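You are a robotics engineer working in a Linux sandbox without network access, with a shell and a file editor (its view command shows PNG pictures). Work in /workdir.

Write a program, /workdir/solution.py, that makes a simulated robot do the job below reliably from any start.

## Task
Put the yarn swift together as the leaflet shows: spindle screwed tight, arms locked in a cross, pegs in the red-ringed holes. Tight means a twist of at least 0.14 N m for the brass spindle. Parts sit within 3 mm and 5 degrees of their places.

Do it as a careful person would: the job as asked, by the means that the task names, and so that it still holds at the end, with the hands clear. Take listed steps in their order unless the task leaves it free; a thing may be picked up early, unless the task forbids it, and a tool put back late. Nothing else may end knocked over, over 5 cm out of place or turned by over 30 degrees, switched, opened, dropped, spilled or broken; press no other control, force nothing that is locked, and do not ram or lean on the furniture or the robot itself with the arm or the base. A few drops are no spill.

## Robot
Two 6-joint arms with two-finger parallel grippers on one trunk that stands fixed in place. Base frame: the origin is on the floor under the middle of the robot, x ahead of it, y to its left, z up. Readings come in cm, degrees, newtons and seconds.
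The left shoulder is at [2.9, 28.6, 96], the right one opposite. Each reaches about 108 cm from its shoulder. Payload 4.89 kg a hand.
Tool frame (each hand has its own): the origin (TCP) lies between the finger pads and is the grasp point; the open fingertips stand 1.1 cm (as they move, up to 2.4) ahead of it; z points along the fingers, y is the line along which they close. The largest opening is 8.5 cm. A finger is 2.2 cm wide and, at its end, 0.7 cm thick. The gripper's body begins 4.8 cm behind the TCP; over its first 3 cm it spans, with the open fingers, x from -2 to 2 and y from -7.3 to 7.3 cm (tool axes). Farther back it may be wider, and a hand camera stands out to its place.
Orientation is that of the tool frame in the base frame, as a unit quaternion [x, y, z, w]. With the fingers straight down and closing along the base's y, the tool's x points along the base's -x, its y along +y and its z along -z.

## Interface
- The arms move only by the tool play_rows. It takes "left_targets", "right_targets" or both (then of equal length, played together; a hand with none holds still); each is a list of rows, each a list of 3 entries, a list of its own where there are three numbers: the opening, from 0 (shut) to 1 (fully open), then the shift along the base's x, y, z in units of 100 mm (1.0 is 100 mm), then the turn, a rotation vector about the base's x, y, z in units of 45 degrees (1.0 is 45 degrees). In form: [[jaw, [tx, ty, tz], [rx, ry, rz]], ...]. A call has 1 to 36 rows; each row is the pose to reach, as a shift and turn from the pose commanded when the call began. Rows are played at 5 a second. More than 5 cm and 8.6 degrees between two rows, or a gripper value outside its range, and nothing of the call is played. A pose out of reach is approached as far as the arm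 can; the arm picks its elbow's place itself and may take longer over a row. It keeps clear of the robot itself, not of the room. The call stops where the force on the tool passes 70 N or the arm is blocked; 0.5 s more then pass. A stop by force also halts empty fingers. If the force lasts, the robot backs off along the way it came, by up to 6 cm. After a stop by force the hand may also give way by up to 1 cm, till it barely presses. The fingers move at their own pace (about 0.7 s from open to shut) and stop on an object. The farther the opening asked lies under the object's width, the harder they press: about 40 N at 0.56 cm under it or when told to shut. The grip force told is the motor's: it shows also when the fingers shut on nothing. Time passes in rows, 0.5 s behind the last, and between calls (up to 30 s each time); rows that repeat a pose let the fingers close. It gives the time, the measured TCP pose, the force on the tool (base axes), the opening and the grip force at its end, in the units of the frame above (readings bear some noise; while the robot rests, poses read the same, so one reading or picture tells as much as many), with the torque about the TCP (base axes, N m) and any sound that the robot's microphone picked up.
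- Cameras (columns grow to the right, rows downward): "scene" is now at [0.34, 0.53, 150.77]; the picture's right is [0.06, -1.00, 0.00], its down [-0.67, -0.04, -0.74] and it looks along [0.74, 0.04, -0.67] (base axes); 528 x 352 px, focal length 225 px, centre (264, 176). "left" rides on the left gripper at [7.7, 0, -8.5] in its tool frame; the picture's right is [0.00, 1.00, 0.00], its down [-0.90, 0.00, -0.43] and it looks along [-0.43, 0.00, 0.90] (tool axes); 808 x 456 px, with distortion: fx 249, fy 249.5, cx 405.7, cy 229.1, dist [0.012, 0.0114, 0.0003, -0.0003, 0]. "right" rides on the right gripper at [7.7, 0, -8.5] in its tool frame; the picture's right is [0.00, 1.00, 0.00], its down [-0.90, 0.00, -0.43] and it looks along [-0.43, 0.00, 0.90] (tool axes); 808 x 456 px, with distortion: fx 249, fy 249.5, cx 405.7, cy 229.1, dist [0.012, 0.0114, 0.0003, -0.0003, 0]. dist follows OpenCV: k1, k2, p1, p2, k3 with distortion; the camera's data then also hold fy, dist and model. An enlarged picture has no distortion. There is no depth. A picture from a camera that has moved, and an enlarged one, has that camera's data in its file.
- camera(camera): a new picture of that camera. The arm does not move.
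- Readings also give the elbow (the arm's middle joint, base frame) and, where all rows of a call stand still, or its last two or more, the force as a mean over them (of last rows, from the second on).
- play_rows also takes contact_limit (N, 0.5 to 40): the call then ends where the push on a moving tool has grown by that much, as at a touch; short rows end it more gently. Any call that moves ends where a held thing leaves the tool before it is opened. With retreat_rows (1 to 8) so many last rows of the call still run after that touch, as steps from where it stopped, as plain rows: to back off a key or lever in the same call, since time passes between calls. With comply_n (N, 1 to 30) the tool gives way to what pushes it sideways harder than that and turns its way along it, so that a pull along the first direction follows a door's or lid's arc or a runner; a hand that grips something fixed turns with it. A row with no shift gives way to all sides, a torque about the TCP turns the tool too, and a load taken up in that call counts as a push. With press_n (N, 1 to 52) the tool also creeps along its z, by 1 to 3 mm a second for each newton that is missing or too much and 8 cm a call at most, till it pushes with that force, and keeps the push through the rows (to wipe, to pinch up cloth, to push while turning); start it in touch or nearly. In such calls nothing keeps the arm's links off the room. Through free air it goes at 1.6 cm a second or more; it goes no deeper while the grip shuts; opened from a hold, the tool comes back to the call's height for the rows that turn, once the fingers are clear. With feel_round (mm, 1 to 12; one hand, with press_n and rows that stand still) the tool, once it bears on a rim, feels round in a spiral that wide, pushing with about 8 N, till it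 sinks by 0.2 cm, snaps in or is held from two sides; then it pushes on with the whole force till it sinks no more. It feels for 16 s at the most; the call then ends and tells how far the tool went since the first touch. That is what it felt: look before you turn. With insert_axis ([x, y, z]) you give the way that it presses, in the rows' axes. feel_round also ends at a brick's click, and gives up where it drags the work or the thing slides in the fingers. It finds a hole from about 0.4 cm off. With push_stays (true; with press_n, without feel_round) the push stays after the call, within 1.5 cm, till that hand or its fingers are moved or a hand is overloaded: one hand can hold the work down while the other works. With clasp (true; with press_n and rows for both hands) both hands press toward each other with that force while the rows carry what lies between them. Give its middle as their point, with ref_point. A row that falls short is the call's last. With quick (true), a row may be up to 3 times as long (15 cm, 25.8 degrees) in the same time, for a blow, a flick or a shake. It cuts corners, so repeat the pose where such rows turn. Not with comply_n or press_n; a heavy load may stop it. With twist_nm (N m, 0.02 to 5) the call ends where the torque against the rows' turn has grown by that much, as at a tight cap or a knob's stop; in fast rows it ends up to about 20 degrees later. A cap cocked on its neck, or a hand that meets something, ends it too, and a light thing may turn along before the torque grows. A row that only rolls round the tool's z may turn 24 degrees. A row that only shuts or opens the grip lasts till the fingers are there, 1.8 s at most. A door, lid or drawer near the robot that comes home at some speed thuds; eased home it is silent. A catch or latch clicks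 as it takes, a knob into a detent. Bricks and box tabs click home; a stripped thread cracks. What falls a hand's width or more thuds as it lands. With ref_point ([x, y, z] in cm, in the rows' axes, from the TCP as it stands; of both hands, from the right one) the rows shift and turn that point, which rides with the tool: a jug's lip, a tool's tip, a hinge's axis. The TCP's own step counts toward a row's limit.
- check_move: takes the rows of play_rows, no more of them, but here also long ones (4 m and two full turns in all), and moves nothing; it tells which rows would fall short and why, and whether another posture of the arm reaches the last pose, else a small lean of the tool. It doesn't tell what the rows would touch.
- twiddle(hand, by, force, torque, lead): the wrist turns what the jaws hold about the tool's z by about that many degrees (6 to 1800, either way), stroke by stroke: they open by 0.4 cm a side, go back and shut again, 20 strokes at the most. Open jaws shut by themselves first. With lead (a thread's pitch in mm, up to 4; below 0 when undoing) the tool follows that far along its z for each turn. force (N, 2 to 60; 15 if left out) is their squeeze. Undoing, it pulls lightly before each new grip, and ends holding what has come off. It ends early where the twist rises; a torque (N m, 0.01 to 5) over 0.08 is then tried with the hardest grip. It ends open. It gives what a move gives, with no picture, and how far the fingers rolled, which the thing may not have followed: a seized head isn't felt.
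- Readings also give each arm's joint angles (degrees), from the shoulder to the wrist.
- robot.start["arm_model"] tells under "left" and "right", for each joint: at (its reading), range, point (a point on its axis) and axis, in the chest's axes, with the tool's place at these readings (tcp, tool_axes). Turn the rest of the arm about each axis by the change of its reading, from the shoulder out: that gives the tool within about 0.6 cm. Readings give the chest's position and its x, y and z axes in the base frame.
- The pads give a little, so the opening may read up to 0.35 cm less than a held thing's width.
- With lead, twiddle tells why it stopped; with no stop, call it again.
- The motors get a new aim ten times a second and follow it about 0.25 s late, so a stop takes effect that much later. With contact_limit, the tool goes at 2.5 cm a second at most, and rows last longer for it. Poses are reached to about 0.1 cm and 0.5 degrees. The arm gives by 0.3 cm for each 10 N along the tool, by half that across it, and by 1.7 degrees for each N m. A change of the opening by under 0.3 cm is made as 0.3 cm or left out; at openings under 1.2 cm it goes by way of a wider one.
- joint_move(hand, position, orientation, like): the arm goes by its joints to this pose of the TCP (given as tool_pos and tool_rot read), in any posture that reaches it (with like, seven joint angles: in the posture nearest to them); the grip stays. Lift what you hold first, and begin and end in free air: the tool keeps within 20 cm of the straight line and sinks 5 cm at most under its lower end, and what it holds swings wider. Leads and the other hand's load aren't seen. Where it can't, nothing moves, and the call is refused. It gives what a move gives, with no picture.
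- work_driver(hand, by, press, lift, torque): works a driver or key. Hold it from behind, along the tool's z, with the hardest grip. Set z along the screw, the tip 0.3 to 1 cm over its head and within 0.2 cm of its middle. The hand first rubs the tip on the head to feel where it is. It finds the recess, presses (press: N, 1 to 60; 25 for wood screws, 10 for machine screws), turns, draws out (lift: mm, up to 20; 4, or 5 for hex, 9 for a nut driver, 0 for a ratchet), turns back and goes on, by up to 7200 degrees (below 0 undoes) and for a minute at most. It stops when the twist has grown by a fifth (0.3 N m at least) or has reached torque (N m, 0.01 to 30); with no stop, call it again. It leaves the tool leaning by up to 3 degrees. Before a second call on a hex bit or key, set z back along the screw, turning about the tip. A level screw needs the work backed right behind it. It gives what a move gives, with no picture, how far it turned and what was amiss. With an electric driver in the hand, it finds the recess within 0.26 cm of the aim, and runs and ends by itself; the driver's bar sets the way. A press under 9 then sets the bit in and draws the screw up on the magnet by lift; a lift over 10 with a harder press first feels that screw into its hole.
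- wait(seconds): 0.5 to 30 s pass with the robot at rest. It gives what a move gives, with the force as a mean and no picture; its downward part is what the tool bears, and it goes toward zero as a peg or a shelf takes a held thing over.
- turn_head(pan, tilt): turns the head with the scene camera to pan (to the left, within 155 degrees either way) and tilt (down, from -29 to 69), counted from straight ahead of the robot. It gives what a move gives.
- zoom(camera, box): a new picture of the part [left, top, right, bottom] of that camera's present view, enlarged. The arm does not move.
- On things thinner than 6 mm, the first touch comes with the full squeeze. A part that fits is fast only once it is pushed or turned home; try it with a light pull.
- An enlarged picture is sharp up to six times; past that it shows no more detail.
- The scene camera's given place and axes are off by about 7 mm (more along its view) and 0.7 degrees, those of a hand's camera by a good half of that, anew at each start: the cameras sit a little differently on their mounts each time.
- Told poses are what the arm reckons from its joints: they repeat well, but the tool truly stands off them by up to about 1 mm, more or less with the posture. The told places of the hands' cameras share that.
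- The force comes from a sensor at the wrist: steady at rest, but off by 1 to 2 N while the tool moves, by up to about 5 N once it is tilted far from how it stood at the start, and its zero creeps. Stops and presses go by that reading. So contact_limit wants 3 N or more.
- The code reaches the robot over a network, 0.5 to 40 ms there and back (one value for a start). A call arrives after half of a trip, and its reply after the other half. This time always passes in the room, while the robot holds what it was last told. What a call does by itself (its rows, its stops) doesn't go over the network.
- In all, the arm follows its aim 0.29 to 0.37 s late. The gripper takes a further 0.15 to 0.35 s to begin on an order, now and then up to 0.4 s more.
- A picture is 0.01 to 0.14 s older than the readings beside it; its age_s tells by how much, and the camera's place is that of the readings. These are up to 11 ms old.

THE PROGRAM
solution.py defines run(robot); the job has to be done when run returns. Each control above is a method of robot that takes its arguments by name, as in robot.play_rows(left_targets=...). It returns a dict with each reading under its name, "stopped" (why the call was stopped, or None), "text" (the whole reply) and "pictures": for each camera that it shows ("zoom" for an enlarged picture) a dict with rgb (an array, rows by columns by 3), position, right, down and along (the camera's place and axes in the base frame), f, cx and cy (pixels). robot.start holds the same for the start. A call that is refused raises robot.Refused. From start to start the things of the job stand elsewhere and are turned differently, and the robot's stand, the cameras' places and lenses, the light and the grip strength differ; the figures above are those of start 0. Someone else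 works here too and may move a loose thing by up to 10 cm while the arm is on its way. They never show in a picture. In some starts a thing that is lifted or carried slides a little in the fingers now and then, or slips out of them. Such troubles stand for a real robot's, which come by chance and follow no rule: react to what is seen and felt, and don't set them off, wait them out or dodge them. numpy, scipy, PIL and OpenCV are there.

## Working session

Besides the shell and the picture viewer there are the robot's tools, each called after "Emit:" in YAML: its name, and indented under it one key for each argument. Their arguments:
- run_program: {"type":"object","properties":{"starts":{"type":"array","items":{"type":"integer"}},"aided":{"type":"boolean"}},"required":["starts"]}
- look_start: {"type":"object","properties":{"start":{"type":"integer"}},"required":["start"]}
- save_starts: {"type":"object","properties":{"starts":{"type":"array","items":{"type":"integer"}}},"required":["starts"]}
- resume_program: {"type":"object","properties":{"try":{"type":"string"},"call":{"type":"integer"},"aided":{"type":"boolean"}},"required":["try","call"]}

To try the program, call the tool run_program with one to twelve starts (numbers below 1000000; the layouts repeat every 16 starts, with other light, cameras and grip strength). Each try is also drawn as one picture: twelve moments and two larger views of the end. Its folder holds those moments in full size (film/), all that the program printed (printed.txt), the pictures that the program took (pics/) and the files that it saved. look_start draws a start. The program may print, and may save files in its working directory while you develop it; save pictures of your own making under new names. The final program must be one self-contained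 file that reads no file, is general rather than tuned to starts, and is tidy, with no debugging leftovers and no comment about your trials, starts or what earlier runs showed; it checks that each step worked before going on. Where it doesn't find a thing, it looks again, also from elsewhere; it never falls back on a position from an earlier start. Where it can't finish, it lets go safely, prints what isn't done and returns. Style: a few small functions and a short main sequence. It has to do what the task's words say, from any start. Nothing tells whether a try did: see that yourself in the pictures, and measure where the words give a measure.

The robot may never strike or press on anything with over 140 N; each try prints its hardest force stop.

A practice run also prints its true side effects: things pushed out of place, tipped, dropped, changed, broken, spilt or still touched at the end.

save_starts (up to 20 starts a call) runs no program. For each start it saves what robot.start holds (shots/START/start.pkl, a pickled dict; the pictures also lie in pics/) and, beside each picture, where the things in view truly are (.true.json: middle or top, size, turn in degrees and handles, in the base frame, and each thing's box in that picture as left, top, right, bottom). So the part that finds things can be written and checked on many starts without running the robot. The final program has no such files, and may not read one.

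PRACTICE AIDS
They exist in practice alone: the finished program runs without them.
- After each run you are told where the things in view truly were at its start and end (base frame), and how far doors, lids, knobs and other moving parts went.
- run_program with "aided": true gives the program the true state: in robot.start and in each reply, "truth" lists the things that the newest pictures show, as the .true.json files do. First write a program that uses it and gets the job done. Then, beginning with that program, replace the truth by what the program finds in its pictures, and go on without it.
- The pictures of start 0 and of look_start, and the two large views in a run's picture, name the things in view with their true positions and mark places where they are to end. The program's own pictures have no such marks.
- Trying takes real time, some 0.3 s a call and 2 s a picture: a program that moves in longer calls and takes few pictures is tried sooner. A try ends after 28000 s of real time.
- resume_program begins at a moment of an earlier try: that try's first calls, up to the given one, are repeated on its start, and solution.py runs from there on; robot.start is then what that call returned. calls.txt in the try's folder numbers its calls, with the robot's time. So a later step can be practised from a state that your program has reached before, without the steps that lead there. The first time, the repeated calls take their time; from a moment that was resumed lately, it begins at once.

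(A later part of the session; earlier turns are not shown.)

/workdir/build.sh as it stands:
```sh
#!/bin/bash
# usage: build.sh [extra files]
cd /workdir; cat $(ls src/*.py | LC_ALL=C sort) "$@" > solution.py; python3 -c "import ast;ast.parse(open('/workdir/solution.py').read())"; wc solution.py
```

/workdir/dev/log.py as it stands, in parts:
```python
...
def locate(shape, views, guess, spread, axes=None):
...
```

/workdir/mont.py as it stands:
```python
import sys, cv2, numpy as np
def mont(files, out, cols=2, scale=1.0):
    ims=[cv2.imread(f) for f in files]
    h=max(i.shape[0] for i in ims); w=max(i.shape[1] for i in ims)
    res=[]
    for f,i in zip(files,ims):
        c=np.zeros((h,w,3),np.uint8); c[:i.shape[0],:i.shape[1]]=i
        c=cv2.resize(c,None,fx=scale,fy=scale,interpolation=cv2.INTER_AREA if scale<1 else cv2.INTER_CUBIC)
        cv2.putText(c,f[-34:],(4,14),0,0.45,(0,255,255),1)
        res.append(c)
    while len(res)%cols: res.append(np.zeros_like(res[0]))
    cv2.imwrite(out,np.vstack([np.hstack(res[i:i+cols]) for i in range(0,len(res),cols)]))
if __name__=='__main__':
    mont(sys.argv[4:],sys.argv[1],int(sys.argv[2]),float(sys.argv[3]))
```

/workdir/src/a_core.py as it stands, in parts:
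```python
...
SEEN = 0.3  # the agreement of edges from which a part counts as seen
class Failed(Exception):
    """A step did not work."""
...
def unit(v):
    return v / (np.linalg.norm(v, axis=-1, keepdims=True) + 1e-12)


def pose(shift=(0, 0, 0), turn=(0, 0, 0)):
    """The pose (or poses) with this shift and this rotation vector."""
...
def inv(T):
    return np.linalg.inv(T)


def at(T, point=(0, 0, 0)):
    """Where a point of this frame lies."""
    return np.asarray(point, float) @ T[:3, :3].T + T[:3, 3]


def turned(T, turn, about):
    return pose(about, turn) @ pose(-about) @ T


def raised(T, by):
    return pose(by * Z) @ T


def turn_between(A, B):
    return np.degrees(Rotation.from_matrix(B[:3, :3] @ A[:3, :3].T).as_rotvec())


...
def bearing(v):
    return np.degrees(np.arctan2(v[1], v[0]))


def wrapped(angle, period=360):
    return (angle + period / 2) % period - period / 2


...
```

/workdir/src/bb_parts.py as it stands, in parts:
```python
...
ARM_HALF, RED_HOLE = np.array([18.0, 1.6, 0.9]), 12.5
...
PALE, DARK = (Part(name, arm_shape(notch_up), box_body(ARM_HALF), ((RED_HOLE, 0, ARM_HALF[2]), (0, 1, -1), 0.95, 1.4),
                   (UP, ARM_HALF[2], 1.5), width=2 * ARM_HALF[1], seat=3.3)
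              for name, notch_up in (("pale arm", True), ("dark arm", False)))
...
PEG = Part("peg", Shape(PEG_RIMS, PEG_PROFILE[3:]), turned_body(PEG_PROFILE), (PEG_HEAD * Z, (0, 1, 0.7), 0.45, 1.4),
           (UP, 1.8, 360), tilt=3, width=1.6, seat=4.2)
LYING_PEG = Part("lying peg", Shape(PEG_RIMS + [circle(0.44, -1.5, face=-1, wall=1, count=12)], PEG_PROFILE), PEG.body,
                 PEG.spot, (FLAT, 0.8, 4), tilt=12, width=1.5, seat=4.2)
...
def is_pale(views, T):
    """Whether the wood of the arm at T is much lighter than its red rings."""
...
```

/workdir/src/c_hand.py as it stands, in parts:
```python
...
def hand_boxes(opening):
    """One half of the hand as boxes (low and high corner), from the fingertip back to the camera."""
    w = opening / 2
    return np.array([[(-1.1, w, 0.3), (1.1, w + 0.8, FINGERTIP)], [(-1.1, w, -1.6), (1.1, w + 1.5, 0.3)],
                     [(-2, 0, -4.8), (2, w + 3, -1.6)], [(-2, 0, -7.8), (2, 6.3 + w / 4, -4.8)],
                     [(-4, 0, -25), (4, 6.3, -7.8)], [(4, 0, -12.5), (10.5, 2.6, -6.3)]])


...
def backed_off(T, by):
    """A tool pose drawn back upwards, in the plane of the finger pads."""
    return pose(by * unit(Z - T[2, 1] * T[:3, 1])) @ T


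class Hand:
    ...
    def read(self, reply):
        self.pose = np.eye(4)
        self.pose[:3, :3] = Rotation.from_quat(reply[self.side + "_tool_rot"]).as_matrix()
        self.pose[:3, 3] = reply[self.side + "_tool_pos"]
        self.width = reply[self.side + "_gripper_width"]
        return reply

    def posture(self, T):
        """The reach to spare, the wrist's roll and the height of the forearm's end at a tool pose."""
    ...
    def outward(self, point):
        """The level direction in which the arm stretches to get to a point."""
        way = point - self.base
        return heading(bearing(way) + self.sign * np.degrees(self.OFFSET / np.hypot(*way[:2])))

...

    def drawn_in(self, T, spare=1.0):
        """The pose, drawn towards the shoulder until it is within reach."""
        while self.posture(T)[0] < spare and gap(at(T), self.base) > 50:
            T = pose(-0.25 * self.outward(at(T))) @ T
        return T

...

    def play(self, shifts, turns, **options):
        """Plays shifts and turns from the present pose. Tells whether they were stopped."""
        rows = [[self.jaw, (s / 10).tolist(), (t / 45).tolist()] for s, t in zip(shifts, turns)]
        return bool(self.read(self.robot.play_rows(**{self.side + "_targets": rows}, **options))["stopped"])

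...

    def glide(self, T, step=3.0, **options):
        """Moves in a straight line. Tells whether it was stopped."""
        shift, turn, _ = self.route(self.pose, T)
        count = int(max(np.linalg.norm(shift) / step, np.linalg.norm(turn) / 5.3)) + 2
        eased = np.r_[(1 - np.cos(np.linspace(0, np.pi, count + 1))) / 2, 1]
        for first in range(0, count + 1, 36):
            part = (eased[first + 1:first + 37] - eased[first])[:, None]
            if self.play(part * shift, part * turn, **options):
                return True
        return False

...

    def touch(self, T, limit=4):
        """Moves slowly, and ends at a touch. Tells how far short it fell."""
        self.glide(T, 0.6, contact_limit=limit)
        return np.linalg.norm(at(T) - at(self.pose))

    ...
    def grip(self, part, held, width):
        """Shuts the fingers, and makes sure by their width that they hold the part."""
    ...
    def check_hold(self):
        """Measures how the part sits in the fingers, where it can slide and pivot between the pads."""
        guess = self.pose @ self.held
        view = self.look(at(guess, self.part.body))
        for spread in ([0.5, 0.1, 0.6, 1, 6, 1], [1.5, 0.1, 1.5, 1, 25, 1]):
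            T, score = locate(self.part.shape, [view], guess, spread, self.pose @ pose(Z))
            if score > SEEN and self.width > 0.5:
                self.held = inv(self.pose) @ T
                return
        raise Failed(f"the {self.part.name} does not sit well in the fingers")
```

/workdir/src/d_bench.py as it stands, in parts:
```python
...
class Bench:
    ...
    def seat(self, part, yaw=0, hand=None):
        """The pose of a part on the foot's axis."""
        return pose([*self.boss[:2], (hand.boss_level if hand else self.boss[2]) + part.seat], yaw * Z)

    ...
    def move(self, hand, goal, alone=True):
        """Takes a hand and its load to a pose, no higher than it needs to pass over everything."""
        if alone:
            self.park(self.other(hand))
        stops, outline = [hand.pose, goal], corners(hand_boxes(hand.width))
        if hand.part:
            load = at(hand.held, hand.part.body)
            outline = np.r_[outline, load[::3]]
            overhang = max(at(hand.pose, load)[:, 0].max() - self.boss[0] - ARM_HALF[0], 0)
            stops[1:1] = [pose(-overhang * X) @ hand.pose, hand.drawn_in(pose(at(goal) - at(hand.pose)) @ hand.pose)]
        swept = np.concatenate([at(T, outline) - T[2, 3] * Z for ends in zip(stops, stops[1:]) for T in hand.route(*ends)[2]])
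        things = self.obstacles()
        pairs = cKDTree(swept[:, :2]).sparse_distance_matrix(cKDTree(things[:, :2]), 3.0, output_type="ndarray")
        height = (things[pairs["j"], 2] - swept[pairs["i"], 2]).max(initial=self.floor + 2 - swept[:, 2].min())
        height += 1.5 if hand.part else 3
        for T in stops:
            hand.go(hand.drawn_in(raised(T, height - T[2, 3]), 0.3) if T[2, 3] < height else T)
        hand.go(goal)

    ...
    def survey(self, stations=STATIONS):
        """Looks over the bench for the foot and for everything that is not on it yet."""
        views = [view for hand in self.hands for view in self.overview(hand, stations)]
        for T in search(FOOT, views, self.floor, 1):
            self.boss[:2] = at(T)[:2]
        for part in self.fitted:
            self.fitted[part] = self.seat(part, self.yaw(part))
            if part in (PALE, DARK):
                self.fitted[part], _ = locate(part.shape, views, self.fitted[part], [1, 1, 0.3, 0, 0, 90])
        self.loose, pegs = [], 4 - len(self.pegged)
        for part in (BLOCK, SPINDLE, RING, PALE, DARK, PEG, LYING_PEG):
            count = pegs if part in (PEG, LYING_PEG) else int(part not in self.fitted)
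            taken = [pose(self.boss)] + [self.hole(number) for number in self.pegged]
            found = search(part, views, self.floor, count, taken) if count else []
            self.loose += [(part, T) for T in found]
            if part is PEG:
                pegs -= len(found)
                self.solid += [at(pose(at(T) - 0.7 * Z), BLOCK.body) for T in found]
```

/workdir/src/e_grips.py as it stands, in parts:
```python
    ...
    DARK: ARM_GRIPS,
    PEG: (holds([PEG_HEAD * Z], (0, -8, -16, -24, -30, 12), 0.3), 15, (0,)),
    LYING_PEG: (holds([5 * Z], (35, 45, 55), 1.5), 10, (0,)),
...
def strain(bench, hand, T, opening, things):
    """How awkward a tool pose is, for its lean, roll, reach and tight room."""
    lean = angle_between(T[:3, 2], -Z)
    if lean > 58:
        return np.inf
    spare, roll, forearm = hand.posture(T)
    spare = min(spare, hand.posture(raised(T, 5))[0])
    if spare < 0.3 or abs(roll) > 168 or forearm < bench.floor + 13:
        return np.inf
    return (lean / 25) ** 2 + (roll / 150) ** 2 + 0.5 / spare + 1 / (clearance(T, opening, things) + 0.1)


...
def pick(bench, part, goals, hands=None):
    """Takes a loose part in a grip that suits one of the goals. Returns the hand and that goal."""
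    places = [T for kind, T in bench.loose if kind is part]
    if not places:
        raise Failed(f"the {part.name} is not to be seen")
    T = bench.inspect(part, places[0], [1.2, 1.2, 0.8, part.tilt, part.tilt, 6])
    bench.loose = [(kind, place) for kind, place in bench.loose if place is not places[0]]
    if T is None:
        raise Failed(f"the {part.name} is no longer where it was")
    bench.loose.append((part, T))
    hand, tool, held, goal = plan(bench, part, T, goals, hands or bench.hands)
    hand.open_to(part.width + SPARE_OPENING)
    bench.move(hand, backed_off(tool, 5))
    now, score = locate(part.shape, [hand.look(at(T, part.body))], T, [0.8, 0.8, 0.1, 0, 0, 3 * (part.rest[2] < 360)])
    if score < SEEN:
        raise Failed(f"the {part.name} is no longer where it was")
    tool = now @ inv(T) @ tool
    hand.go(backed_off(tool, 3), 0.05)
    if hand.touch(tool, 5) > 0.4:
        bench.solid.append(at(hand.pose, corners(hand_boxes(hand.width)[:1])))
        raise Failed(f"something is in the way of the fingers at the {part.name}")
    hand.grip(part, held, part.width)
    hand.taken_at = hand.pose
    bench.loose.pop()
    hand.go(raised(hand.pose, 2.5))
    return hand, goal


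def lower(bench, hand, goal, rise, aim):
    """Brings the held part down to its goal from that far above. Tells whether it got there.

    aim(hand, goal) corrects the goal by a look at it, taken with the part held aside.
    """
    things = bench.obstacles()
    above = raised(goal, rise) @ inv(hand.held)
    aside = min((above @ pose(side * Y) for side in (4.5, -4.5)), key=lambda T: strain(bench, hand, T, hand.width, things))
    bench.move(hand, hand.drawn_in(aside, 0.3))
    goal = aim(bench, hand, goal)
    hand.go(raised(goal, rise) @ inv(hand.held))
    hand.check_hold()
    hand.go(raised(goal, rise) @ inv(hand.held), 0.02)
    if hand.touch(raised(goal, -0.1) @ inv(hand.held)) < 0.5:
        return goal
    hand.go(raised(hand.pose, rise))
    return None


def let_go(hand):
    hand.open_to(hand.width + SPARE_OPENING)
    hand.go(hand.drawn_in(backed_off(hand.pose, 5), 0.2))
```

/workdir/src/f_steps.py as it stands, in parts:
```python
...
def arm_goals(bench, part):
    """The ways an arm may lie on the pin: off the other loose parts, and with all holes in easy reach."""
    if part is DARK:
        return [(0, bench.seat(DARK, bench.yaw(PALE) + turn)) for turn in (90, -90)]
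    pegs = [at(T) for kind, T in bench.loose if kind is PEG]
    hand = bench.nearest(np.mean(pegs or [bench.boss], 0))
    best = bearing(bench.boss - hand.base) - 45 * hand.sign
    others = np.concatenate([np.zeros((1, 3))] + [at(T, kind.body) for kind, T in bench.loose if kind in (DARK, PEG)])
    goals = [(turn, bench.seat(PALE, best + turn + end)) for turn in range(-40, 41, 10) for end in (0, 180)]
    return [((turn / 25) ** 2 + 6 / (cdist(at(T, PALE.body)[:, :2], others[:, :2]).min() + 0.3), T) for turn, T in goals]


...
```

```bash
cd /workdir; python3 - <<'EOF'
def sub(p,pairs):
    s=open(p).read()
    for a,b in pairs:
        if isinstance(a,tuple):
            i=s.index(a[0]); j=s.index(a[1],i); s=s[:i]+b+s[j:]
        else:
            assert a in s,(p,a); s=s.replace(a,b)
    open(p,'w').write(s)
open('dev/sub.py','w').write('''def sub(p,pairs):
    p='/workdir/src/'+p; s=open(p).read()
    for a,b in pairs:
        if isinstance(a,tuple):
            i=s.index(a[0]); j=s.index(a[1],i) if a[1] else len(s); s=s[:i]+b+s[j:]
        else:
            assert a in s,(p,a); s=s.replace(a,b)
    open(p,'w').write(s)
''')
sub('src/c_hand.py',[
("[(-2, 0, -4.8), (2, w + 3, -1.6)]","[(-2, w, -4.8), (2, w + 3, -1.6)]"),
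(("    def drawn_in","    def play("),'''    def drawn_in(self, T, spare=0.5):
        """The pose, drawn towards the shoulder until it is within reach."""
        for _ in range(3):
            T = pose(min(self.posture(T)[0] - spare, 0) * self.outward(at(T))) @ T
        return T

    def route(self, start, end, step=2.5):
        """Eased poses from one to another, within reach and turning the way that the wrist allows, and their turns."""
        shift, turn = at(end) - at(start), turn_between(start, end)
        for turn in (turn, turn - 360 * unit(turn)):
            count = int(np.hypot(np.linalg.norm(shift) / step, np.linalg.norm(turn) / 5)) + 3
            eased = np.r_[(1 - np.cos(np.linspace(0, np.pi, count))) / 2, 1]
            poses = [self.drawn_in(pose(f * shift) @ turned(start, f * turn, at(start)), 0.2) for f in eased]
            if np.linalg.norm(turn) < 20 or np.abs(np.diff([self.posture(T)[1] for T in poses])).max() < 180:
                break
        return np.array(poses), np.outer(eased, turn)

'''),
(("    def glide(","    def touch("),'''    def glide(self, T, step, **options):
        """Moves to a pose. Tells whether it was stopped."""
        poses, turns = self.route(self.pose, T, step)
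        shifts = poses[:, :3, 3]
        shifts[0] = at(self.pose)
        for first in range(0, len(poses) - 1, 36):
            rows = slice(first + 1, first + 37)
            if self.play(shifts[rows] - shifts[first], turns[rows] - turns[first], **options):
                return True
        return False

    def off(self, T):
        return max(np.linalg.norm(at(T) - at(self.pose)), np.linalg.norm(turn_between(self.pose, T)) / 10)

    def go(self, T, within=0.3):
        """Moves through free air, and once more if it ends farther off than that."""
        for _ in range(2):
            if self.off(T) > within and self.glide(T, 2.0 if self.part else 2.8):
                raise Failed(f"the {self.side} hand was stopped on its way")
        if self.off(T) > 0.6:
            raise Failed(f"the {self.side} hand does not get there")

'''),
(("        for spread in ([0.5","        raise Failed(f\"the {self.part.name} does not sit"),'''        fits = [locate(self.part.shape, [view], guess, spread, self.pose @ pose(Z))
                for spread in ([0.4, 0.1, 0.4, 0.7, 4, 0.7], [1.5, 0.1, 1.5, 0.7, 25, 0.7])]
        T, score = fits[int(fits[1][1] > fits[0][1] + 0.03)]
        if score < SEEN or self.width < 0.5:
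    '''),
('''does not sit well in the fingers")
''','''does not sit well in the fingers")
        self.held = inv(self.pose) @ T
'''),
])
sub('src/d_bench.py',[
('''            overhang = max(at(hand.pose, load)[:, 0].max() - self.boss[0] - ARM_HALF[0], 0)
''','''        if hand.part in (PALE, DARK):  # kept off the leaflet: drawn back first, and turned last
            overhang = max(at(hand.pose, load)[:, 0].max() - self.boss[0] - ARM_HALF[0], 0)
'''),
("for T in hand.route(*ends)[2]])","for T in hand.route(*ends)[0]])"),
("hand.drawn_in(raised(T, height - T[2, 3]), 0.3) if","hand.drawn_in(raised(T, height - T[2, 3])) if"),
('''            if part in (PALE, DARK):
                self.fitted[part], _ = locate(part.shape, views, self.fitted[part], [1, 1, 0.3, 0, 0, 90])
''','''        if PALE in self.fitted:
            T, _ = locate(PALE.shape, views, self.fitted[PALE], [1, 1, 0.3, 0, 0, 90])
            yaw = self.yaw(PALE) + wrapped(bearing(T[:3, 0]) + 90 * (not is_pale(views, T)) - self.yaw(PALE), 180)
            self.fitted.update({part: self.seat(part, yaw + 90 * (part is DARK)) for part in {PALE, DARK} & set(self.fitted)})
'''),
])
sub('src/e_grips.py',[
("(0, -8, -16, -24, -30, 12), 0.3)","(0, 10, 18, 26, 32, 38), 0.3)"),
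('''    bench.move(hand, hand.drawn_in(aside, 0.3))
    goal = aim(bench, hand, goal)
    hand.go(raised(goal, rise) @ inv(hand.held))
    hand.check_hold()
''','''    bench.move(hand, hand.drawn_in(aside))
    goal = aim(bench, hand, goal)
    hand.check_hold()
'''),
("hand.go(hand.drawn_in(backed_off(hand.pose, 5), 0.2))","hand.go(hand.drawn_in(backed_off(hand.pose, 5), 0.3))"),
("if spare < 0.3 or","if spare < 0.5 or"),
("    hand.grip(part, held, part.width)\n","    hand.grip(LYING_PEG if part is PEG else part, held, part.width)\n"),
])
sub('src/f_steps.py',[
("6 / (cdist(at(T, PALE.body)[:, :2], others[:, :2]).min() + 0.3)","3 * max(2.5 - cdist(at(T, PALE.body)[:, :2], others[:, :2]).min(), 0)"),
])
EOF
./build.sh dev/log.py; cat > dev/ev.py <<'EOF'
import sys,re,glob
for d in sorted(glob.glob('/workdir/runs/%s_*'%sys.argv[1])):
    print('##',d.split('/')[-1])
    for l in open(d+'/printed.txt'):
        if not l.startswith((' ','==')) or 'out of reach' in l or ('STOP' in l and not any(k in l for k in ('as much as was asked','it sank','torque asked'))): print('   ',l.strip()[:200])
EOF
```

```text
 1073  6743 52359 solution.py
```

Emit:
run_program:
  starts: [0,2,9,14]

```text
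start 0: the program ran to its end; ended at 797 s after 341 calls; force stops 0; side effects: none; picture: runs/013_start0/film.png
truly, at the start (base frame, cm): bearing ring middle [77.5, -28.5, 76.3], turned -90.0 degrees; pale swift arm middle [96.9, 12.9, 76.0], turned -85.0 degrees; dark swift arm middle [94.5, -27.2, 76.0], turned 77.0 degrees; yarn peg middle [76.5, 38.0, 80.3], turned -90.0 degrees; yarn peg middle [76.5, 33.2, 80.3], turned -90.0 degrees; yarn peg middle [76.5, 28.4, 80.3], turned -90.0 degrees; yarn peg middle [76.5, 23.6, 80.3], turned -90.0 degrees; brass spindle middle [83.4, -23.3, 76.5], turned -53.0 degrees; swift foot middle [81.5, 3.0, 76.6], turned -90.0 degrees
truly, at the end (base frame, cm): bearing ring middle [81.4, 3.1, 80.1], turned -61.0 degrees; pale swift arm middle [81.5, 3.1, 81.4], turned 118.0 degrees; dark swift arm middle [81.5, 3.1, 81.4], turned 28.0 degrees; yarn peg middle [70.4, -2.7, 85.8], turned -112.0 degrees; yarn peg middle [92.6, 8.9, 85.8], turned 173.0 degrees; yarn peg middle [75.7, 14.1, 85.8], turned -111.0 degrees; yarn peg middle [87.3, -8.0, 85.8], turned -141.0 degrees; brass spindle middle [81.5, 3.1, 80.4], turned 41.0 degrees
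t [92.56  8.84 82.31] moved [ 0.03  0.09 -0.06] turned [-0.22 -0.46 -0.96] pics [73, 74]
== t700.7 cpu 48 set_peg []
  #46 t707.0 inspect PEG score 0.75 at [76.54 37.99 76.83] moved [ 0.05 -0.   -0.02] turned [-0.11 -0.27  3.76] pics [75, 76]
  t707.0 plan (0.1s): peg left tool [76.49 37.99 84.78] z [ 0.01 -0.   -1.  ] posture [ 21.15   3.94 108.92] held [-0.    0.    7.95] clear 4.6 goal [70.35 -2.66 82.36] yaw 162 posture [ 12.02  -6.8  114.51]
  #47 t712.9 pick PEG score 0.69 at [76.51 37.98 76.91] moved [-0.03 -0.01  0.08] turned [0. 0. 0.] pics [77]
  t717.8 touch (0.0s): left short 0.04 at [76.47 38.01 84.86] miss [ 0.02  0.03 -0.  ]
  t719.9 grip (0.0s): left lying peg width 1.63
  #48 t729.6 aim_at_hole RED_RING score 0.79 at [70.34 -2.62 82.39] moved [-0.02  0.05  0.07] turned [0. 0. 0.] pics [78]
  #49 t729.6 check_hold LYING_PEG score 0.53 at [71.7   1.71 84.93] moved [ 0.04  0.03 -0.07] turned [-0.02 -0.4  -0.  ] pics [79]
  #50 t729.6 check_hold LYING_PEG score 0.52 at [71.47  1.79 85.69] moved [ 0.29  0.04 -0.83] turned [-0.14  2.66  0.  ] pics [79]
  t735.2 touch (0.0s): left short 0.06 at [70.44 -2.73 90.16] miss [ 0.02 -0.05 -0.01]
  #51 t745.5 inspect PEG score 0.69 at [70.36 -2.65 82.3 ] moved [ 0.02 -0.04 -0.09] turned [-0.26 -0.42  2.41] pics [80, 81]
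== t745.5 cpu 50 set_peg []
  #52 t753.0 inspect PEG score 0.75 at [76.53 28.37 76.81] moved [ 0.02 -0.   -0.05] turned [-0.1  -0.24  3.43] pics [82, 83]
  t753.0 plan (0.1s): peg left tool [76.48 28.38 84.76] z [ 0.01 -0.   -1.  ] posture [ 19.96  -3.58 108.9 ] held [-0.    0.    7.95] clear 5.5 goal [75.85 14.14 82.36] yaw 162 posture [ 15.08   6.63 114.51]
  #53 t758.9 pick PEG score 0.68 at [76.51 28.39 76.88] moved [-0.02  0.02  0.08] turned [0. 0. 0.] pics [84]
  t763.9 touch (0.0s): left short 0.07 at [76.42 28.35 84.82] miss [-0.04 -0.05 -0.01]
  t766.0 grip (0.0s): left lying peg width 1.63
  #54 t773.7 aim_at_hole RED_RING score 0.79 at [75.7  14.19 82.33] moved [-0.15  0.05  0.01] turned [0. 0. 0.] pics [85]
  #55 t773.7 check_hold LYING_PEG score 0.52 at [74.43  9.88 84.97] moved [ 0.01  0.   -0.03] turned [ 0.05  0.01 -0.  ] pics [86]
  #56 t773.7 check_hold LYING_PEG score 0.42 at [77.66  8.82 86.93] moved [-3.39 -0.02 -1.98] turned [ -0.01 -17.18  -0.  ] pics [86]
  t779.2 touch (0.0s): left short 0.03 at [75.73 14.15 90.15] miss [ 0.02 -0.02  0.  ]
  #57 t789.7 inspect PEG score 0.69 at [75.81 14.12 82.21] moved [ 0.1  -0.06 -0.12] turned [-0.1  -0.31 -5.74] pics [87, 88]

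start 2: the program ran to its end; ended at 542 s after 202 calls; force stops 0; side effects: none; picture: runs/013_start2/film.png
truly, at the start (base frame, cm): bearing ring middle [77.5, -23.5, 76.3], turned -90.0 degrees; pale swift arm middle [92.7, 30.5, 76.0], turned -88.0 degrees; dark swift arm middle [92.7, -14.5, 76.0], turned -92.0 degrees; yarn peg middle [76.5, 43.0, 80.3], turned -90.0 degrees; yarn peg middle [76.5, 38.2, 80.3], turned -90.0 degrees; yarn peg middle [76.5, 33.4, 80.3], turned -90.0 degrees; yarn peg middle [76.5, 28.6, 80.3], turned -90.0 degrees; brass spindle middle [78.6, -18.2, 76.7], turned -114.0 degrees; swift foot middle [81.5, 8.0, 76.6], turned -90.0 degrees; yarn swift project board middle [81.5, 8.0, 75.4], turned -90.0 degrees
truly, at the end (base frame, cm): bearing ring middle [77.5, -23.6, 76.3], turned -95.0 degrees; pale swift arm middle [92.7, 30.5, 76.0], turned -88.0 degrees; dark swift arm middle [92.7, -14.5, 76.0], turned -92.0 degrees; yarn peg middle [76.5, 43.0, 80.3], turned -90.0 degrees; yarn peg middle [76.5, 38.2, 80.3], turned -90.0 degrees; yarn peg middle [76.5, 33.4, 80.3], turned -90.0 degrees; yarn peg middle [76.5, 28.6, 80.3], turned -90.0 degrees; brass spindle middle [78.0, -18.7, 76.5], turned -126.0 degrees
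] posture [   9.24 -124.79  103.23] held [-0.13 -0.39  1.99] clear 0.4
  #10 t379.0 pick SPINDLE score 0.48 at [ 79.25 -19.72  76.61] moved [-0.    0.02 -0.  ] turned [-0.   -0.    0.61] pics [48]
  t384.0 touch (0.0s): right short 0.08 at [ 79.45 -19.31  78.6 ] miss [ 0.06  0.05 -0.  ]
  t385.8 grip (0.0s): right spindle width 2.81
  #11 t399.9 check_hold SPINDLE score 0.13 at [76.49 -3.61 86.14] moved [-0.35  0.08  0.26] turned [-0.09  2.08  0.1 ] pics [49]
  #12 t399.9 check_hold SPINDLE score 0.17 at [76.47 -3.26 85.93] moved [-0.53  0.1   0.64] turned [-0.08  7.05 -0.04] pics [49]
start_spindle: the spindle does not sit well in the fingers
  t414.9 right STOP at [ 79.46 -19.35  78.59] w 2.81 F [0.7, -0.3, 1.2] T [0.08, 0.05, -0.07]: stopped in row 8 (right hand): the force on the tool changed by as much as was asked; the commanded pose now lies on the row's line, as far along as t
  t414.9 touch (0.0s): right short 0.48 at [ 79.46 -19.35  78.59] miss [ 0.02 -0.04  0.48]
  t450.4 survey (29.0s): boss [81.58  7.97 78.17] block[ 77.53 -15.05  75.84] spindle[ 78.88 -20.1   76.57] bearing ring[ 77.55 -23.55  76.38] pale arm[92.81 30.46 76.03] dark arm[ 92.77 -14.57  76.08] peg[76.58 28.57 76.85] peg[76.6  33.37 76.85] peg[76.6  38.2  76.84] peg[76.59 43.03 76.76]
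  #13 t483.7 inspect SPINDLE score 0.55 at [ 78.88 -20.09  76.5 ] moved [ 0.01  0.01 -0.07] turned [-0.31  0.09 -0.52] pics [56, 57]
  t483.7 plan (0.0s): spindle right tool [ 79.19 -19.72  78.63] z [-0.31 -0.37 -0.88] posture [   5.09 -123.13  103.81] held [-0.01 -0.6   2.1 ] clear 0.8
  #14 t494.3 pick SPINDLE score 0.54 at [ 78.9  -20.11  76.51] moved [ 0.01 -0.01  0.01] turned [ 0.   -0.    0.52] pics [58]
  t499.4 touch (0.0s): right short 0.10 at [ 79.23 -19.7   78.55] miss [ 0.03  0.04 -0.09]
  t501.4 grip (0.0s): right spindle width 2.77
  #15 t515.6 check_hold SPINDLE score 0.09 at [76.65 -3.77 86.13] moved [-0.15 -0.09  0.17] turned [ 0.07 -2.78 -0.01] pics [59]
  #16 t515.6 check_hold SPINDLE score 0.26 at [76.56 -4.1  87.73] moved [-1.04  0.02 -1.21] turned [ 0.   18.17  0.1 ] pics [59]
start_spindle: the spindle does not sit well in the fingers
Not done
  t531.0 right STOP at [ 79.28 -19.64  78.51] w 2.77 F [0.2, -0.3, 2.1] T [0.1, -0.08, -0.05]: stopped in row 8 (right hand): the force on the tool changed by as much as was asked; the commanded pose now lies on the row's line, as far along as t
  t531.0 touch (0.0s): right short 0.44 at [ 79.28 -19.64  78.51] miss [-0.01  0.01  0.44]

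start 9: the program crashed; ended at 210 s after 81 calls; force stops 4, the hardest at 101 N; side effects: swift spindle is still touched; picture: runs/013_start9/film.png
truly, at the start (base frame, cm): bearing ring middle [82.5, -33.5, 76.3], turned -90.0 degrees; pale swift arm middle [94.7, 29.8, 76.0], turned -112.0 degrees; dark swift arm middle [97.7, -24.5, 76.0], turned -92.0 degrees; yarn peg middle [81.5, 33.0, 80.3], turned -90.0 degrees; yarn peg middle [81.5, 28.2, 80.3], turned -90.0 degrees; yarn peg middle [81.5, 23.4, 80.3], turned -90.0 degrees; yarn peg middle [81.5, 18.6, 80.3], turned -90.0 degrees; brass spindle middle [77.6, -24.7, 76.5], turned -47.0 degrees; swift foot middle [86.5, -2.0, 76.6], turned -90.0 degrees; yarn swift project board middle [86.5, -2.0, 75.4], turned -90.0 degrees
truly, at the end (base frame, cm): bearing ring middle [82.5, -33.5, 76.3], turned -90.0 degrees; pale swift arm middle [94.7, 29.8, 76.0], turned -112.0 degrees; dark swift arm middle [97.7, -24.5, 76.0], turned -92.0 degrees; yarn peg middle [81.5, 33.0, 80.3], turned -90.0 degrees; yarn peg middle [81.5, 28.2, 80.3], turned -90.0 degrees; yarn peg middle [81.5, 23.4, 80.3], turned -90.0 degrees; yarn peg middle [81.5, 18.6, 80.3], turned -90.0 degrees; brass spindle middle [81.7, -7.0, 87.9], turned 50.0 degrees; swift foot middle [86.5, -2.0, 76.6], turned -90.0 degrees; yarn swift project board middle [86.5, -2.0, 75.4], turned -90.0 degrees; yarn swift leaflet middle [118.9, 2.0, 87.3], turned -99.0 degrees
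[ 0.06 -0.01 -0.03] turned [ 0.   -0.   -0.32] pics [28]
  t174.9 touch (0.0s): left short 0.03 at [ 77.02 -23.02  78.55] miss [-0.03  0.   -0.01]
  t177.1 grip (0.0s): left spindle width 2.73
  #3 t197.6 check_hold SPINDLE score 0.15 at [81.59  9.64 86.38] moved [-0.2   0.06  0.35] turned [-0.04 -3.25  0.14] pics [29]
  #4 t197.6 check_hold SPINDLE score 0.11 at [81.62 10.56 88.21] moved [-1.19  0.09 -1.44] turned [-0.04  7.04  0.18] pics [29]
start_spindle: the spindle does not sit well in the fingers
  t204.0 left STOP at [81.14  0.15 92.02] w 2.67 F [2.3, 5.9, -2.8] T [-0.23, 0.02, 0.02]: stopped in row 12 (left hand): the force on the tool passed its limit at 101 N (the readings are from after the stop) (hand on the other arm); the com
start_spindle: the left hand was stopped on its way
  t206.0 left STOP at [81.45 -2.7  91.01] w 2.67 F [4.6, 3.8, -0.5] T [-0.04, 0.27, -0.01]: stopped in row 7 (left hand): the force on the tool passed its limit at 96 N (the readings are from after the stop) (hand on the other arm); the comma
start_spindle: the left hand was stopped on its way
  t207.8 left STOP at [81.62 -5.28 89.92] w 2.67 F [3.3, 5.2, 0.4] T [-0.09, 0.23, -0.02]: stopped in row 7 (left hand): the force on the tool passed its limit at 96 N (the readings are from after the stop) (hand on the other arm); the comma
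start_spindle: the left hand was stopped on its way
Not done
  t209.6 left STOP at [81.66 -7.82 88.96] w 2.67 F [4.3, 4.9, 0.7] T [-0.2, 0.19, -0.06]: stopped in row 7 (right hand): the force on the tool passed its limit at 90 N (the readings are from after the stop) (hand on the other arm); the comm
Traceback (most recent call last):
  File "solution.py", line 1008, in run
    tidy_up(bench)
    ~~~~~~~^^^^^^^
  File "solution.py", line 982, in tidy_up
    bench.move(hand, raised(hand.taken_at, 3), alone=False)
    ~~~~~~~~~~^^^^^^^^^^^^^^^^^^^^^^^^^^^^^^^^^^^^^^^^^^^^^
  File "solution.py", line 629, in move
    hand.go(hand.drawn_in(raised(T, height - T[2, 3])) if T[2, 3] < height else T)
    ~~~~~~~^^^^^^^^^^^^^^^^^^^^^^^^^^^^^^^^^^^^^^^^^^^^^^^^^^^^^^^^^^^^^^^^^^^^^^^
  File "solution.py", line 522, in go
    raise Failed(f"the {self.side} hand was stopped on its way")
<run_path>.Failed: the left hand was stopped on its way

start 14: the program ran to its end; ended at 448 s after 162 calls; force stops 0; side effects: none; picture: runs/013_start14/film.png
truly, at the start (base frame, cm): bearing ring middle [77.5, -28.5, 76.3], turned -90.0 degrees; pale swift arm middle [83.3, 30.2, 76.0], turned 88.0 degrees; dark swift arm middle [92.7, -19.5, 76.0], turned -92.0 degrees; yarn peg middle [76.5, 38.0, 80.3], turned -90.0 degrees; yarn peg middle [76.5, 33.2, 80.3], turned -90.0 degrees; yarn peg middle [76.5, 28.4, 80.3], turned -90.0 degrees; yarn peg middle [76.5, 23.6, 80.3], turned -90.0 degrees; brass spindle middle [78.8, -8.1, 76.5], turned 60.0 degrees; swift foot middle [81.5, 3.0, 76.6], turned -90.0 degrees; yarn swift project board middle [81.5, 3.0, 75.4], turned -90.0 degrees
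truly, at the end (base frame, cm): bearing ring middle [77.5, -28.5, 76.3], turned -90.0 degrees; pale swift arm middle [83.3, 30.2, 76.0], turned 88.0 degrees; dark swift arm middle [92.7, -19.5, 76.0], turned -92.0 degrees; yarn peg middle [76.5, 38.0, 80.3], turned -90.0 degrees; yarn peg middle [76.5, 33.2, 80.3], turned -90.0 degrees; yarn peg middle [76.5, 28.4, 80.3], turned -90.0 degrees; yarn peg middle [76.5, 23.6, 80.3], turned -90.0 degrees; brass spindle middle [87.7, 0.0, 78.5], turned -48.0 degrees
[-0.18  0.05  0.28] turned [-0.01 -0.69 -0.25] pics [29]
  #4 t179.1 check_hold SPINDLE score 0.47 at [76.55 -8.9  86.08] moved [-0.04  0.02  0.11] turned [-0.   -4.66 -0.09] pics [29]
  t186.3 touch (0.0s): left short 0.03 at [76.62 -6.25 88.85] miss [ 0.03  0.01 -0.  ]
  t188.4 grip (0.0s): left spindle width 0.88
  #5 t204.6 aim_at_axis BOSS score 0.69 at [81.55  3.02 78.09] moved [-0.04  0.05 -0.06] turned [0. 0. 0.] pics [30]
  #6 t204.6 check_hold SPINDLE score 0.45 at [77.83  0.52 81.14] moved [-0.2   0.    0.53] turned [ 0.01  1.46 -0.  ] pics [31]
  #7 t204.6 check_hold SPINDLE score 0.33 at [77.92  0.37 81.91] moved [-0.03  0.03 -0.24] turned [ 0.33 -8.55  0.03] pics [31]
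  t210.3 touch (0.0s): left short 0.04 at [81.73  2.8  84.12] miss [0.02 0.01 0.04]
      the left tool went since the first touch: [-0.1, 0.08, -0.21]
  t237.2 touch (0.0s): left short 0.37 at [81.69  3.47 83.73] miss [-0.03  0.13 -0.34]
== t240.5 cpu 37 tighten_spindle []
  #8 t251.7 inspect SPINDLE score 0.10 at [81.08  3.32 78.94] moved [-0.51  0.34 -0.35] turned [1.74 0.44 0.  ] pics [32, 33]
tighten_spindle: the spindle does not stand in the foot
  t282.8 survey (22.7s): boss [81.61  2.95 78.09] block[ 77.54 -20.02  75.87] bearing ring[ 77.55 -28.47  76.34] pale arm[83.38 30.17 76.  ] dark arm[ 92.75 -19.52  76.09] peg[76.59 23.62 76.88] peg[76.59 33.2  76.82] peg[76.58 38.05 76.73] peg[76.6  28.4  76.85]
  #9 t315.8 inspect SPINDLE score 0.10 at [81.12  3.32 78.94] moved [-0.49  0.37 -0.35] turned [0.37 0.62 0.  ] pics [40, 41]
tighten_spindle: the spindle does not stand in the foot
  t344.5 survey (22.3s): boss [81.6   2.95 78.09] block[ 77.54 -20.03  75.87] bearing ring[ 77.55 -28.48  76.32] pale arm[83.37 30.17 76.01] dark arm[ 92.75 -19.53  76.08] peg[76.58 23.6  76.9 ] peg[76.58 33.16 76.87] peg[76.57 38.   76.8 ] peg[76.57 28.39 76.85]
  #10 t377.1 inspect SPINDLE score 0.10 at [81.13  3.34 78.89] moved [-0.47  0.39 -0.4 ] turned [ 1.64 -1.02  0.  ] pics [48, 49]
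tighten_spindle: the spindle does not stand in the foot
  t405.6 survey (24.3s): boss [81.61  2.95 78.09] block[ 77.54 -20.02  75.86] bearing ring[ 77.55 -28.46  76.32] pale arm[83.39 30.17 76.  ] dark arm[ 92.76 -19.52  76.07] peg[76.58 23.58 76.87] peg[76.59 33.17 76.82] peg[76.59 38.01 76.79] peg[76.58 28.37 76.84]
  #11 t440.2 inspect SPINDLE score 0.10 at [81.13  3.36 78.97] moved [-0.48  0.41 -0.32] turned [0.15 1.28 0.  ] pics [56, 57]
tighten_spindle: the spindle does not stand in the foot
Not done
```

```bash
cd /workdir/runs; head -16 013_start2/printed.txt | cut -c1-250; head -12 013_start9/printed.txt | cut -c1-250; sed -n 5,22p 013_start14/printed.txt | cut -c1-250; python3 ../mont.py ../v/a.png 3 0.75 013_start2/fit001.jpg 013_start2/fit002.jpg 013_start2/fit003.jpg 013_start2/fit011.jpg 013_start2/fit015.jpg 013_start9/fit002.jpg 013_start9/fit003.jpg 013_start14/fit003.jpg 013_start14/fit005.jpg 013_start14/fit006.jpg 013_start0/fit049.jpg 013_start0/fit055.jpg
```

```text
== t0.0 cpu 1 prepare []
  t47.6 calibrate (1.8s): left boss [81.56  7.99 78.11] err [-0.39 -0.22 -0.35] [-0.07 -0.51 -0.25]
  t92.2 calibrate (1.7s): right boss [81.53  7.98 78.17] err [ 0.22 -0.13  0.31] [0.04 0.14 0.27]
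  t117.7 survey (26.9s): boss [81.6   7.96 78.17] block[ 77.54 -15.08  75.82] spindle[ 79.75 -19.35  76.59] bearing ring[ 77.55 -23.56  76.37] pale arm[92.83 30.45 76.03] dark arm[ 92.78 -14.59  76.07] peg[76.6  28.55 76.85] peg[76.62 33.35 76.86] pe
== t117.7 cpu 32 start_spindle []
  #1 t148.8 inspect SPINDLE score 0.51 at [ 79.74 -19.31  76.57] moved [-0.01  0.04 -0.02] turned [-0.45 -0.38 -0.33] pics [26, 27]
  t148.8 plan (0.0s): spindle right tool [ 79.92 -18.97  78.54] z [-0.19 -0.34 -0.92] posture [   7.61 -121.88  103.53] held [-0.1  -0.39  1.97] clear 0.6
  #2 t159.5 pick SPINDLE score 0.46 at [ 79.72 -19.32  76.56] moved [-0.01 -0.01 -0.01] turned [-0.   -0.    0.82] pics [28]
  t163.4 touch (0.0s): right short 0.13 at [ 79.84 -18.92  78.44] miss [-0.06  0.06 -0.09]
  t165.2 grip (0.0s): right spindle width 2.74
  #3 t179.2 check_hold SPINDLE score 0.16 at [76.55 -3.76 86.13] moved [-0.25  0.07  0.18] turned [-0.04 -2.38 -0.1 ] pics [29]
  #4 t179.2 check_hold SPINDLE score 0.15 at [76.54 -4.5  87.47] moved [-0.36  0.08 -1.35] turned [-0.07  5.04  0.06] pics [29]
start_spindle: the spindle does not sit well in the fingers
  t193.9 right STOP at [ 79.82 -18.99  78.46] w 2.74 F [0.3, 0.1, 1.8] T [0.04, 0.02, -0.03]: stopped in row 8 (right hand): the force on the tool changed by as much as was asked; the commanded pose now lies on the row's line, as far along as t
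  t193.9 touch (0.0s): right short 0.51 at [ 79.82 -18.99  78.46] miss [-0.02 -0.07  0.5 ]
  t229.6 survey (22.0s): boss [81.6   7.96 78.17] block[ 77.53 -15.05  75.83] spindle[ 79.58 -19.47  76.6 ] bearing ring[ 77.56 -23.54  76.37] pale arm[92.82 30.45 76.02] dark arm[ 92.77 -14.57  76.07] peg[76.59 28.56 76.85] peg[76.61 33.36 76.85] pe
== t0.0 cpu 1 prepare []
  t49.0 calibrate (1.7s): left boss [86.5  -1.98 78.08] err [0.32 0.05 0.2 ] [ 0.05 -0.24 -0.36]
  t95.3 calibrate (1.7s): right boss [86.46 -1.98 78.02] err [-0.26  0.65 -0.3 ] [-0.11  0.13 -0.43]
  t121.3 survey (28.6s): boss [86.47 -1.99 78.02] block[ 82.44 -24.99  75.72] spindle[ 77.35 -23.19  76.46] bearing ring[ 82.38 -33.49  76.28] pale arm[94.7  29.81 75.95] dark arm[ 97.62 -24.52  75.9 ] peg[81.47 18.6  76.83] peg[81.54 33.01 76.81] pe
== t121.3 cpu 33 start_spindle []
  #1 t154.7 inspect SPINDLE score 0.48 at [ 77.38 -23.18  76.45] moved [ 0.03  0.01 -0.01] turned [ 1.85 -6.98  0.64] pics [26, 27]
  t154.7 plan (0.0s): spindle left tool [ 76.98 -23.01  78.59] z [ 0.39 -0.16 -0.9 ] posture [ 5.22 51.26 96.31] held [ 0.24 -0.47  2.12] clear 1.2
  #2 t169.5 pick SPINDLE score 0.55 at [ 77.44 -23.19  76.42] moved [ 0.06 -0.01 -0.03] turned [ 0.   -0.   -0.32] pics [28]
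  t174.9 touch (0.0s): left short 0.03 at [ 77.02 -23.02  78.55] miss [-0.03  0.   -0.01]
  t177.1 grip (0.0s): left spindle width 2.73
  #3 t197.6 check_hold SPINDLE score 0.15 at [81.59  9.64 86.38] moved [-0.2   0.06  0.35] turned [-0.04 -3.25  0.14] pics [29]
  #4 t197.6 check_hold SPINDLE score 0.11 at [81.62 10.56 88.21] moved [-1.19  0.09 -1.44] turned [-0.04  7.04  0.18] pics [29]
== t117.9 cpu 34 start_spindle []
  #1 t151.4 inspect SPINDLE score 0.55 at [78.35 -9.51 76.48] moved [-0.04 -0.   -0.1 ] turned [-0.67 -0.57  0.47] pics [26, 27]
  t151.4 plan (0.0s): spindle right tool [78.43 -9.55 77.79] z [-0.08  0.04 -1.  ] posture [ 11.74 -56.49 102.57] held [ 0.   -0.03  1.31] clear 4.6
  #2 t158.8 pick SPINDLE score 0.51 at [78.36 -9.47 76.47] moved [ 0.01  0.05 -0.01] turned [ 0.    0.   -0.67] pics [28]
  t164.0 touch (0.0s): right short 0.04 at [78.4  -9.51 77.8 ] miss [-0.04 -0.01  0.02]
  t165.9 grip (0.0s): right spindle width 2.76
  #3 t179.1 check_hold SPINDLE score 0.53 at [76.52 -8.68 86.05] moved [-0.18  0.05  0.28] turned [-0.01 -0.69 -0.25] pics [29]
  #4 t179.1 check_hold SPINDLE score 0.47 at [76.55 -8.9  86.08] moved [-0.04  0.02  0.11] turned [-0.   -4.66 -0.09] pics [29]
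  t186.3 touch (0.0s): left short 0.03 at [76.62 -6.25 88.85] miss [ 0.03  0.01 -0.  ]
  t188.4 grip (0.0s): left spindle width 0.88
  #5 t204.6 aim_at_axis BOSS score 0.69 at [81.55  3.02 78.09] moved [-0.04  0.05 -0.06] turned [0. 0. 0.] pics [30]
  #6 t204.6 check_hold SPINDLE score 0.45 at [77.83  0.52 81.14] moved [-0.2   0.    0.53] turned [ 0.01  1.46 -0.  ] pics [31]
  #7 t204.6 check_hold SPINDLE score 0.33 at [77.92  0.37 81.91] moved [-0.03  0.03 -0.24] turned [ 0.33 -8.55  0.03] pics [31]
  t210.3 touch (0.0s): left short 0.04 at [81.73  2.8  84.12] miss [0.02 0.01 0.04]
      the left tool went since the first touch: [-0.1, 0.08, -0.21]
  t237.2 touch (0.0s): left short 0.37 at [81.69  3.47 83.73] miss [-0.03  0.13 -0.34]
== t240.5 cpu 37 tighten_spindle []
  #8 t251.7 inspect SPINDLE score 0.10 at [81.08  3.32 78.94] moved [-0.51  0.34 -0.35] turned [1.74 0.44 0.  ] pics [32, 33]
```

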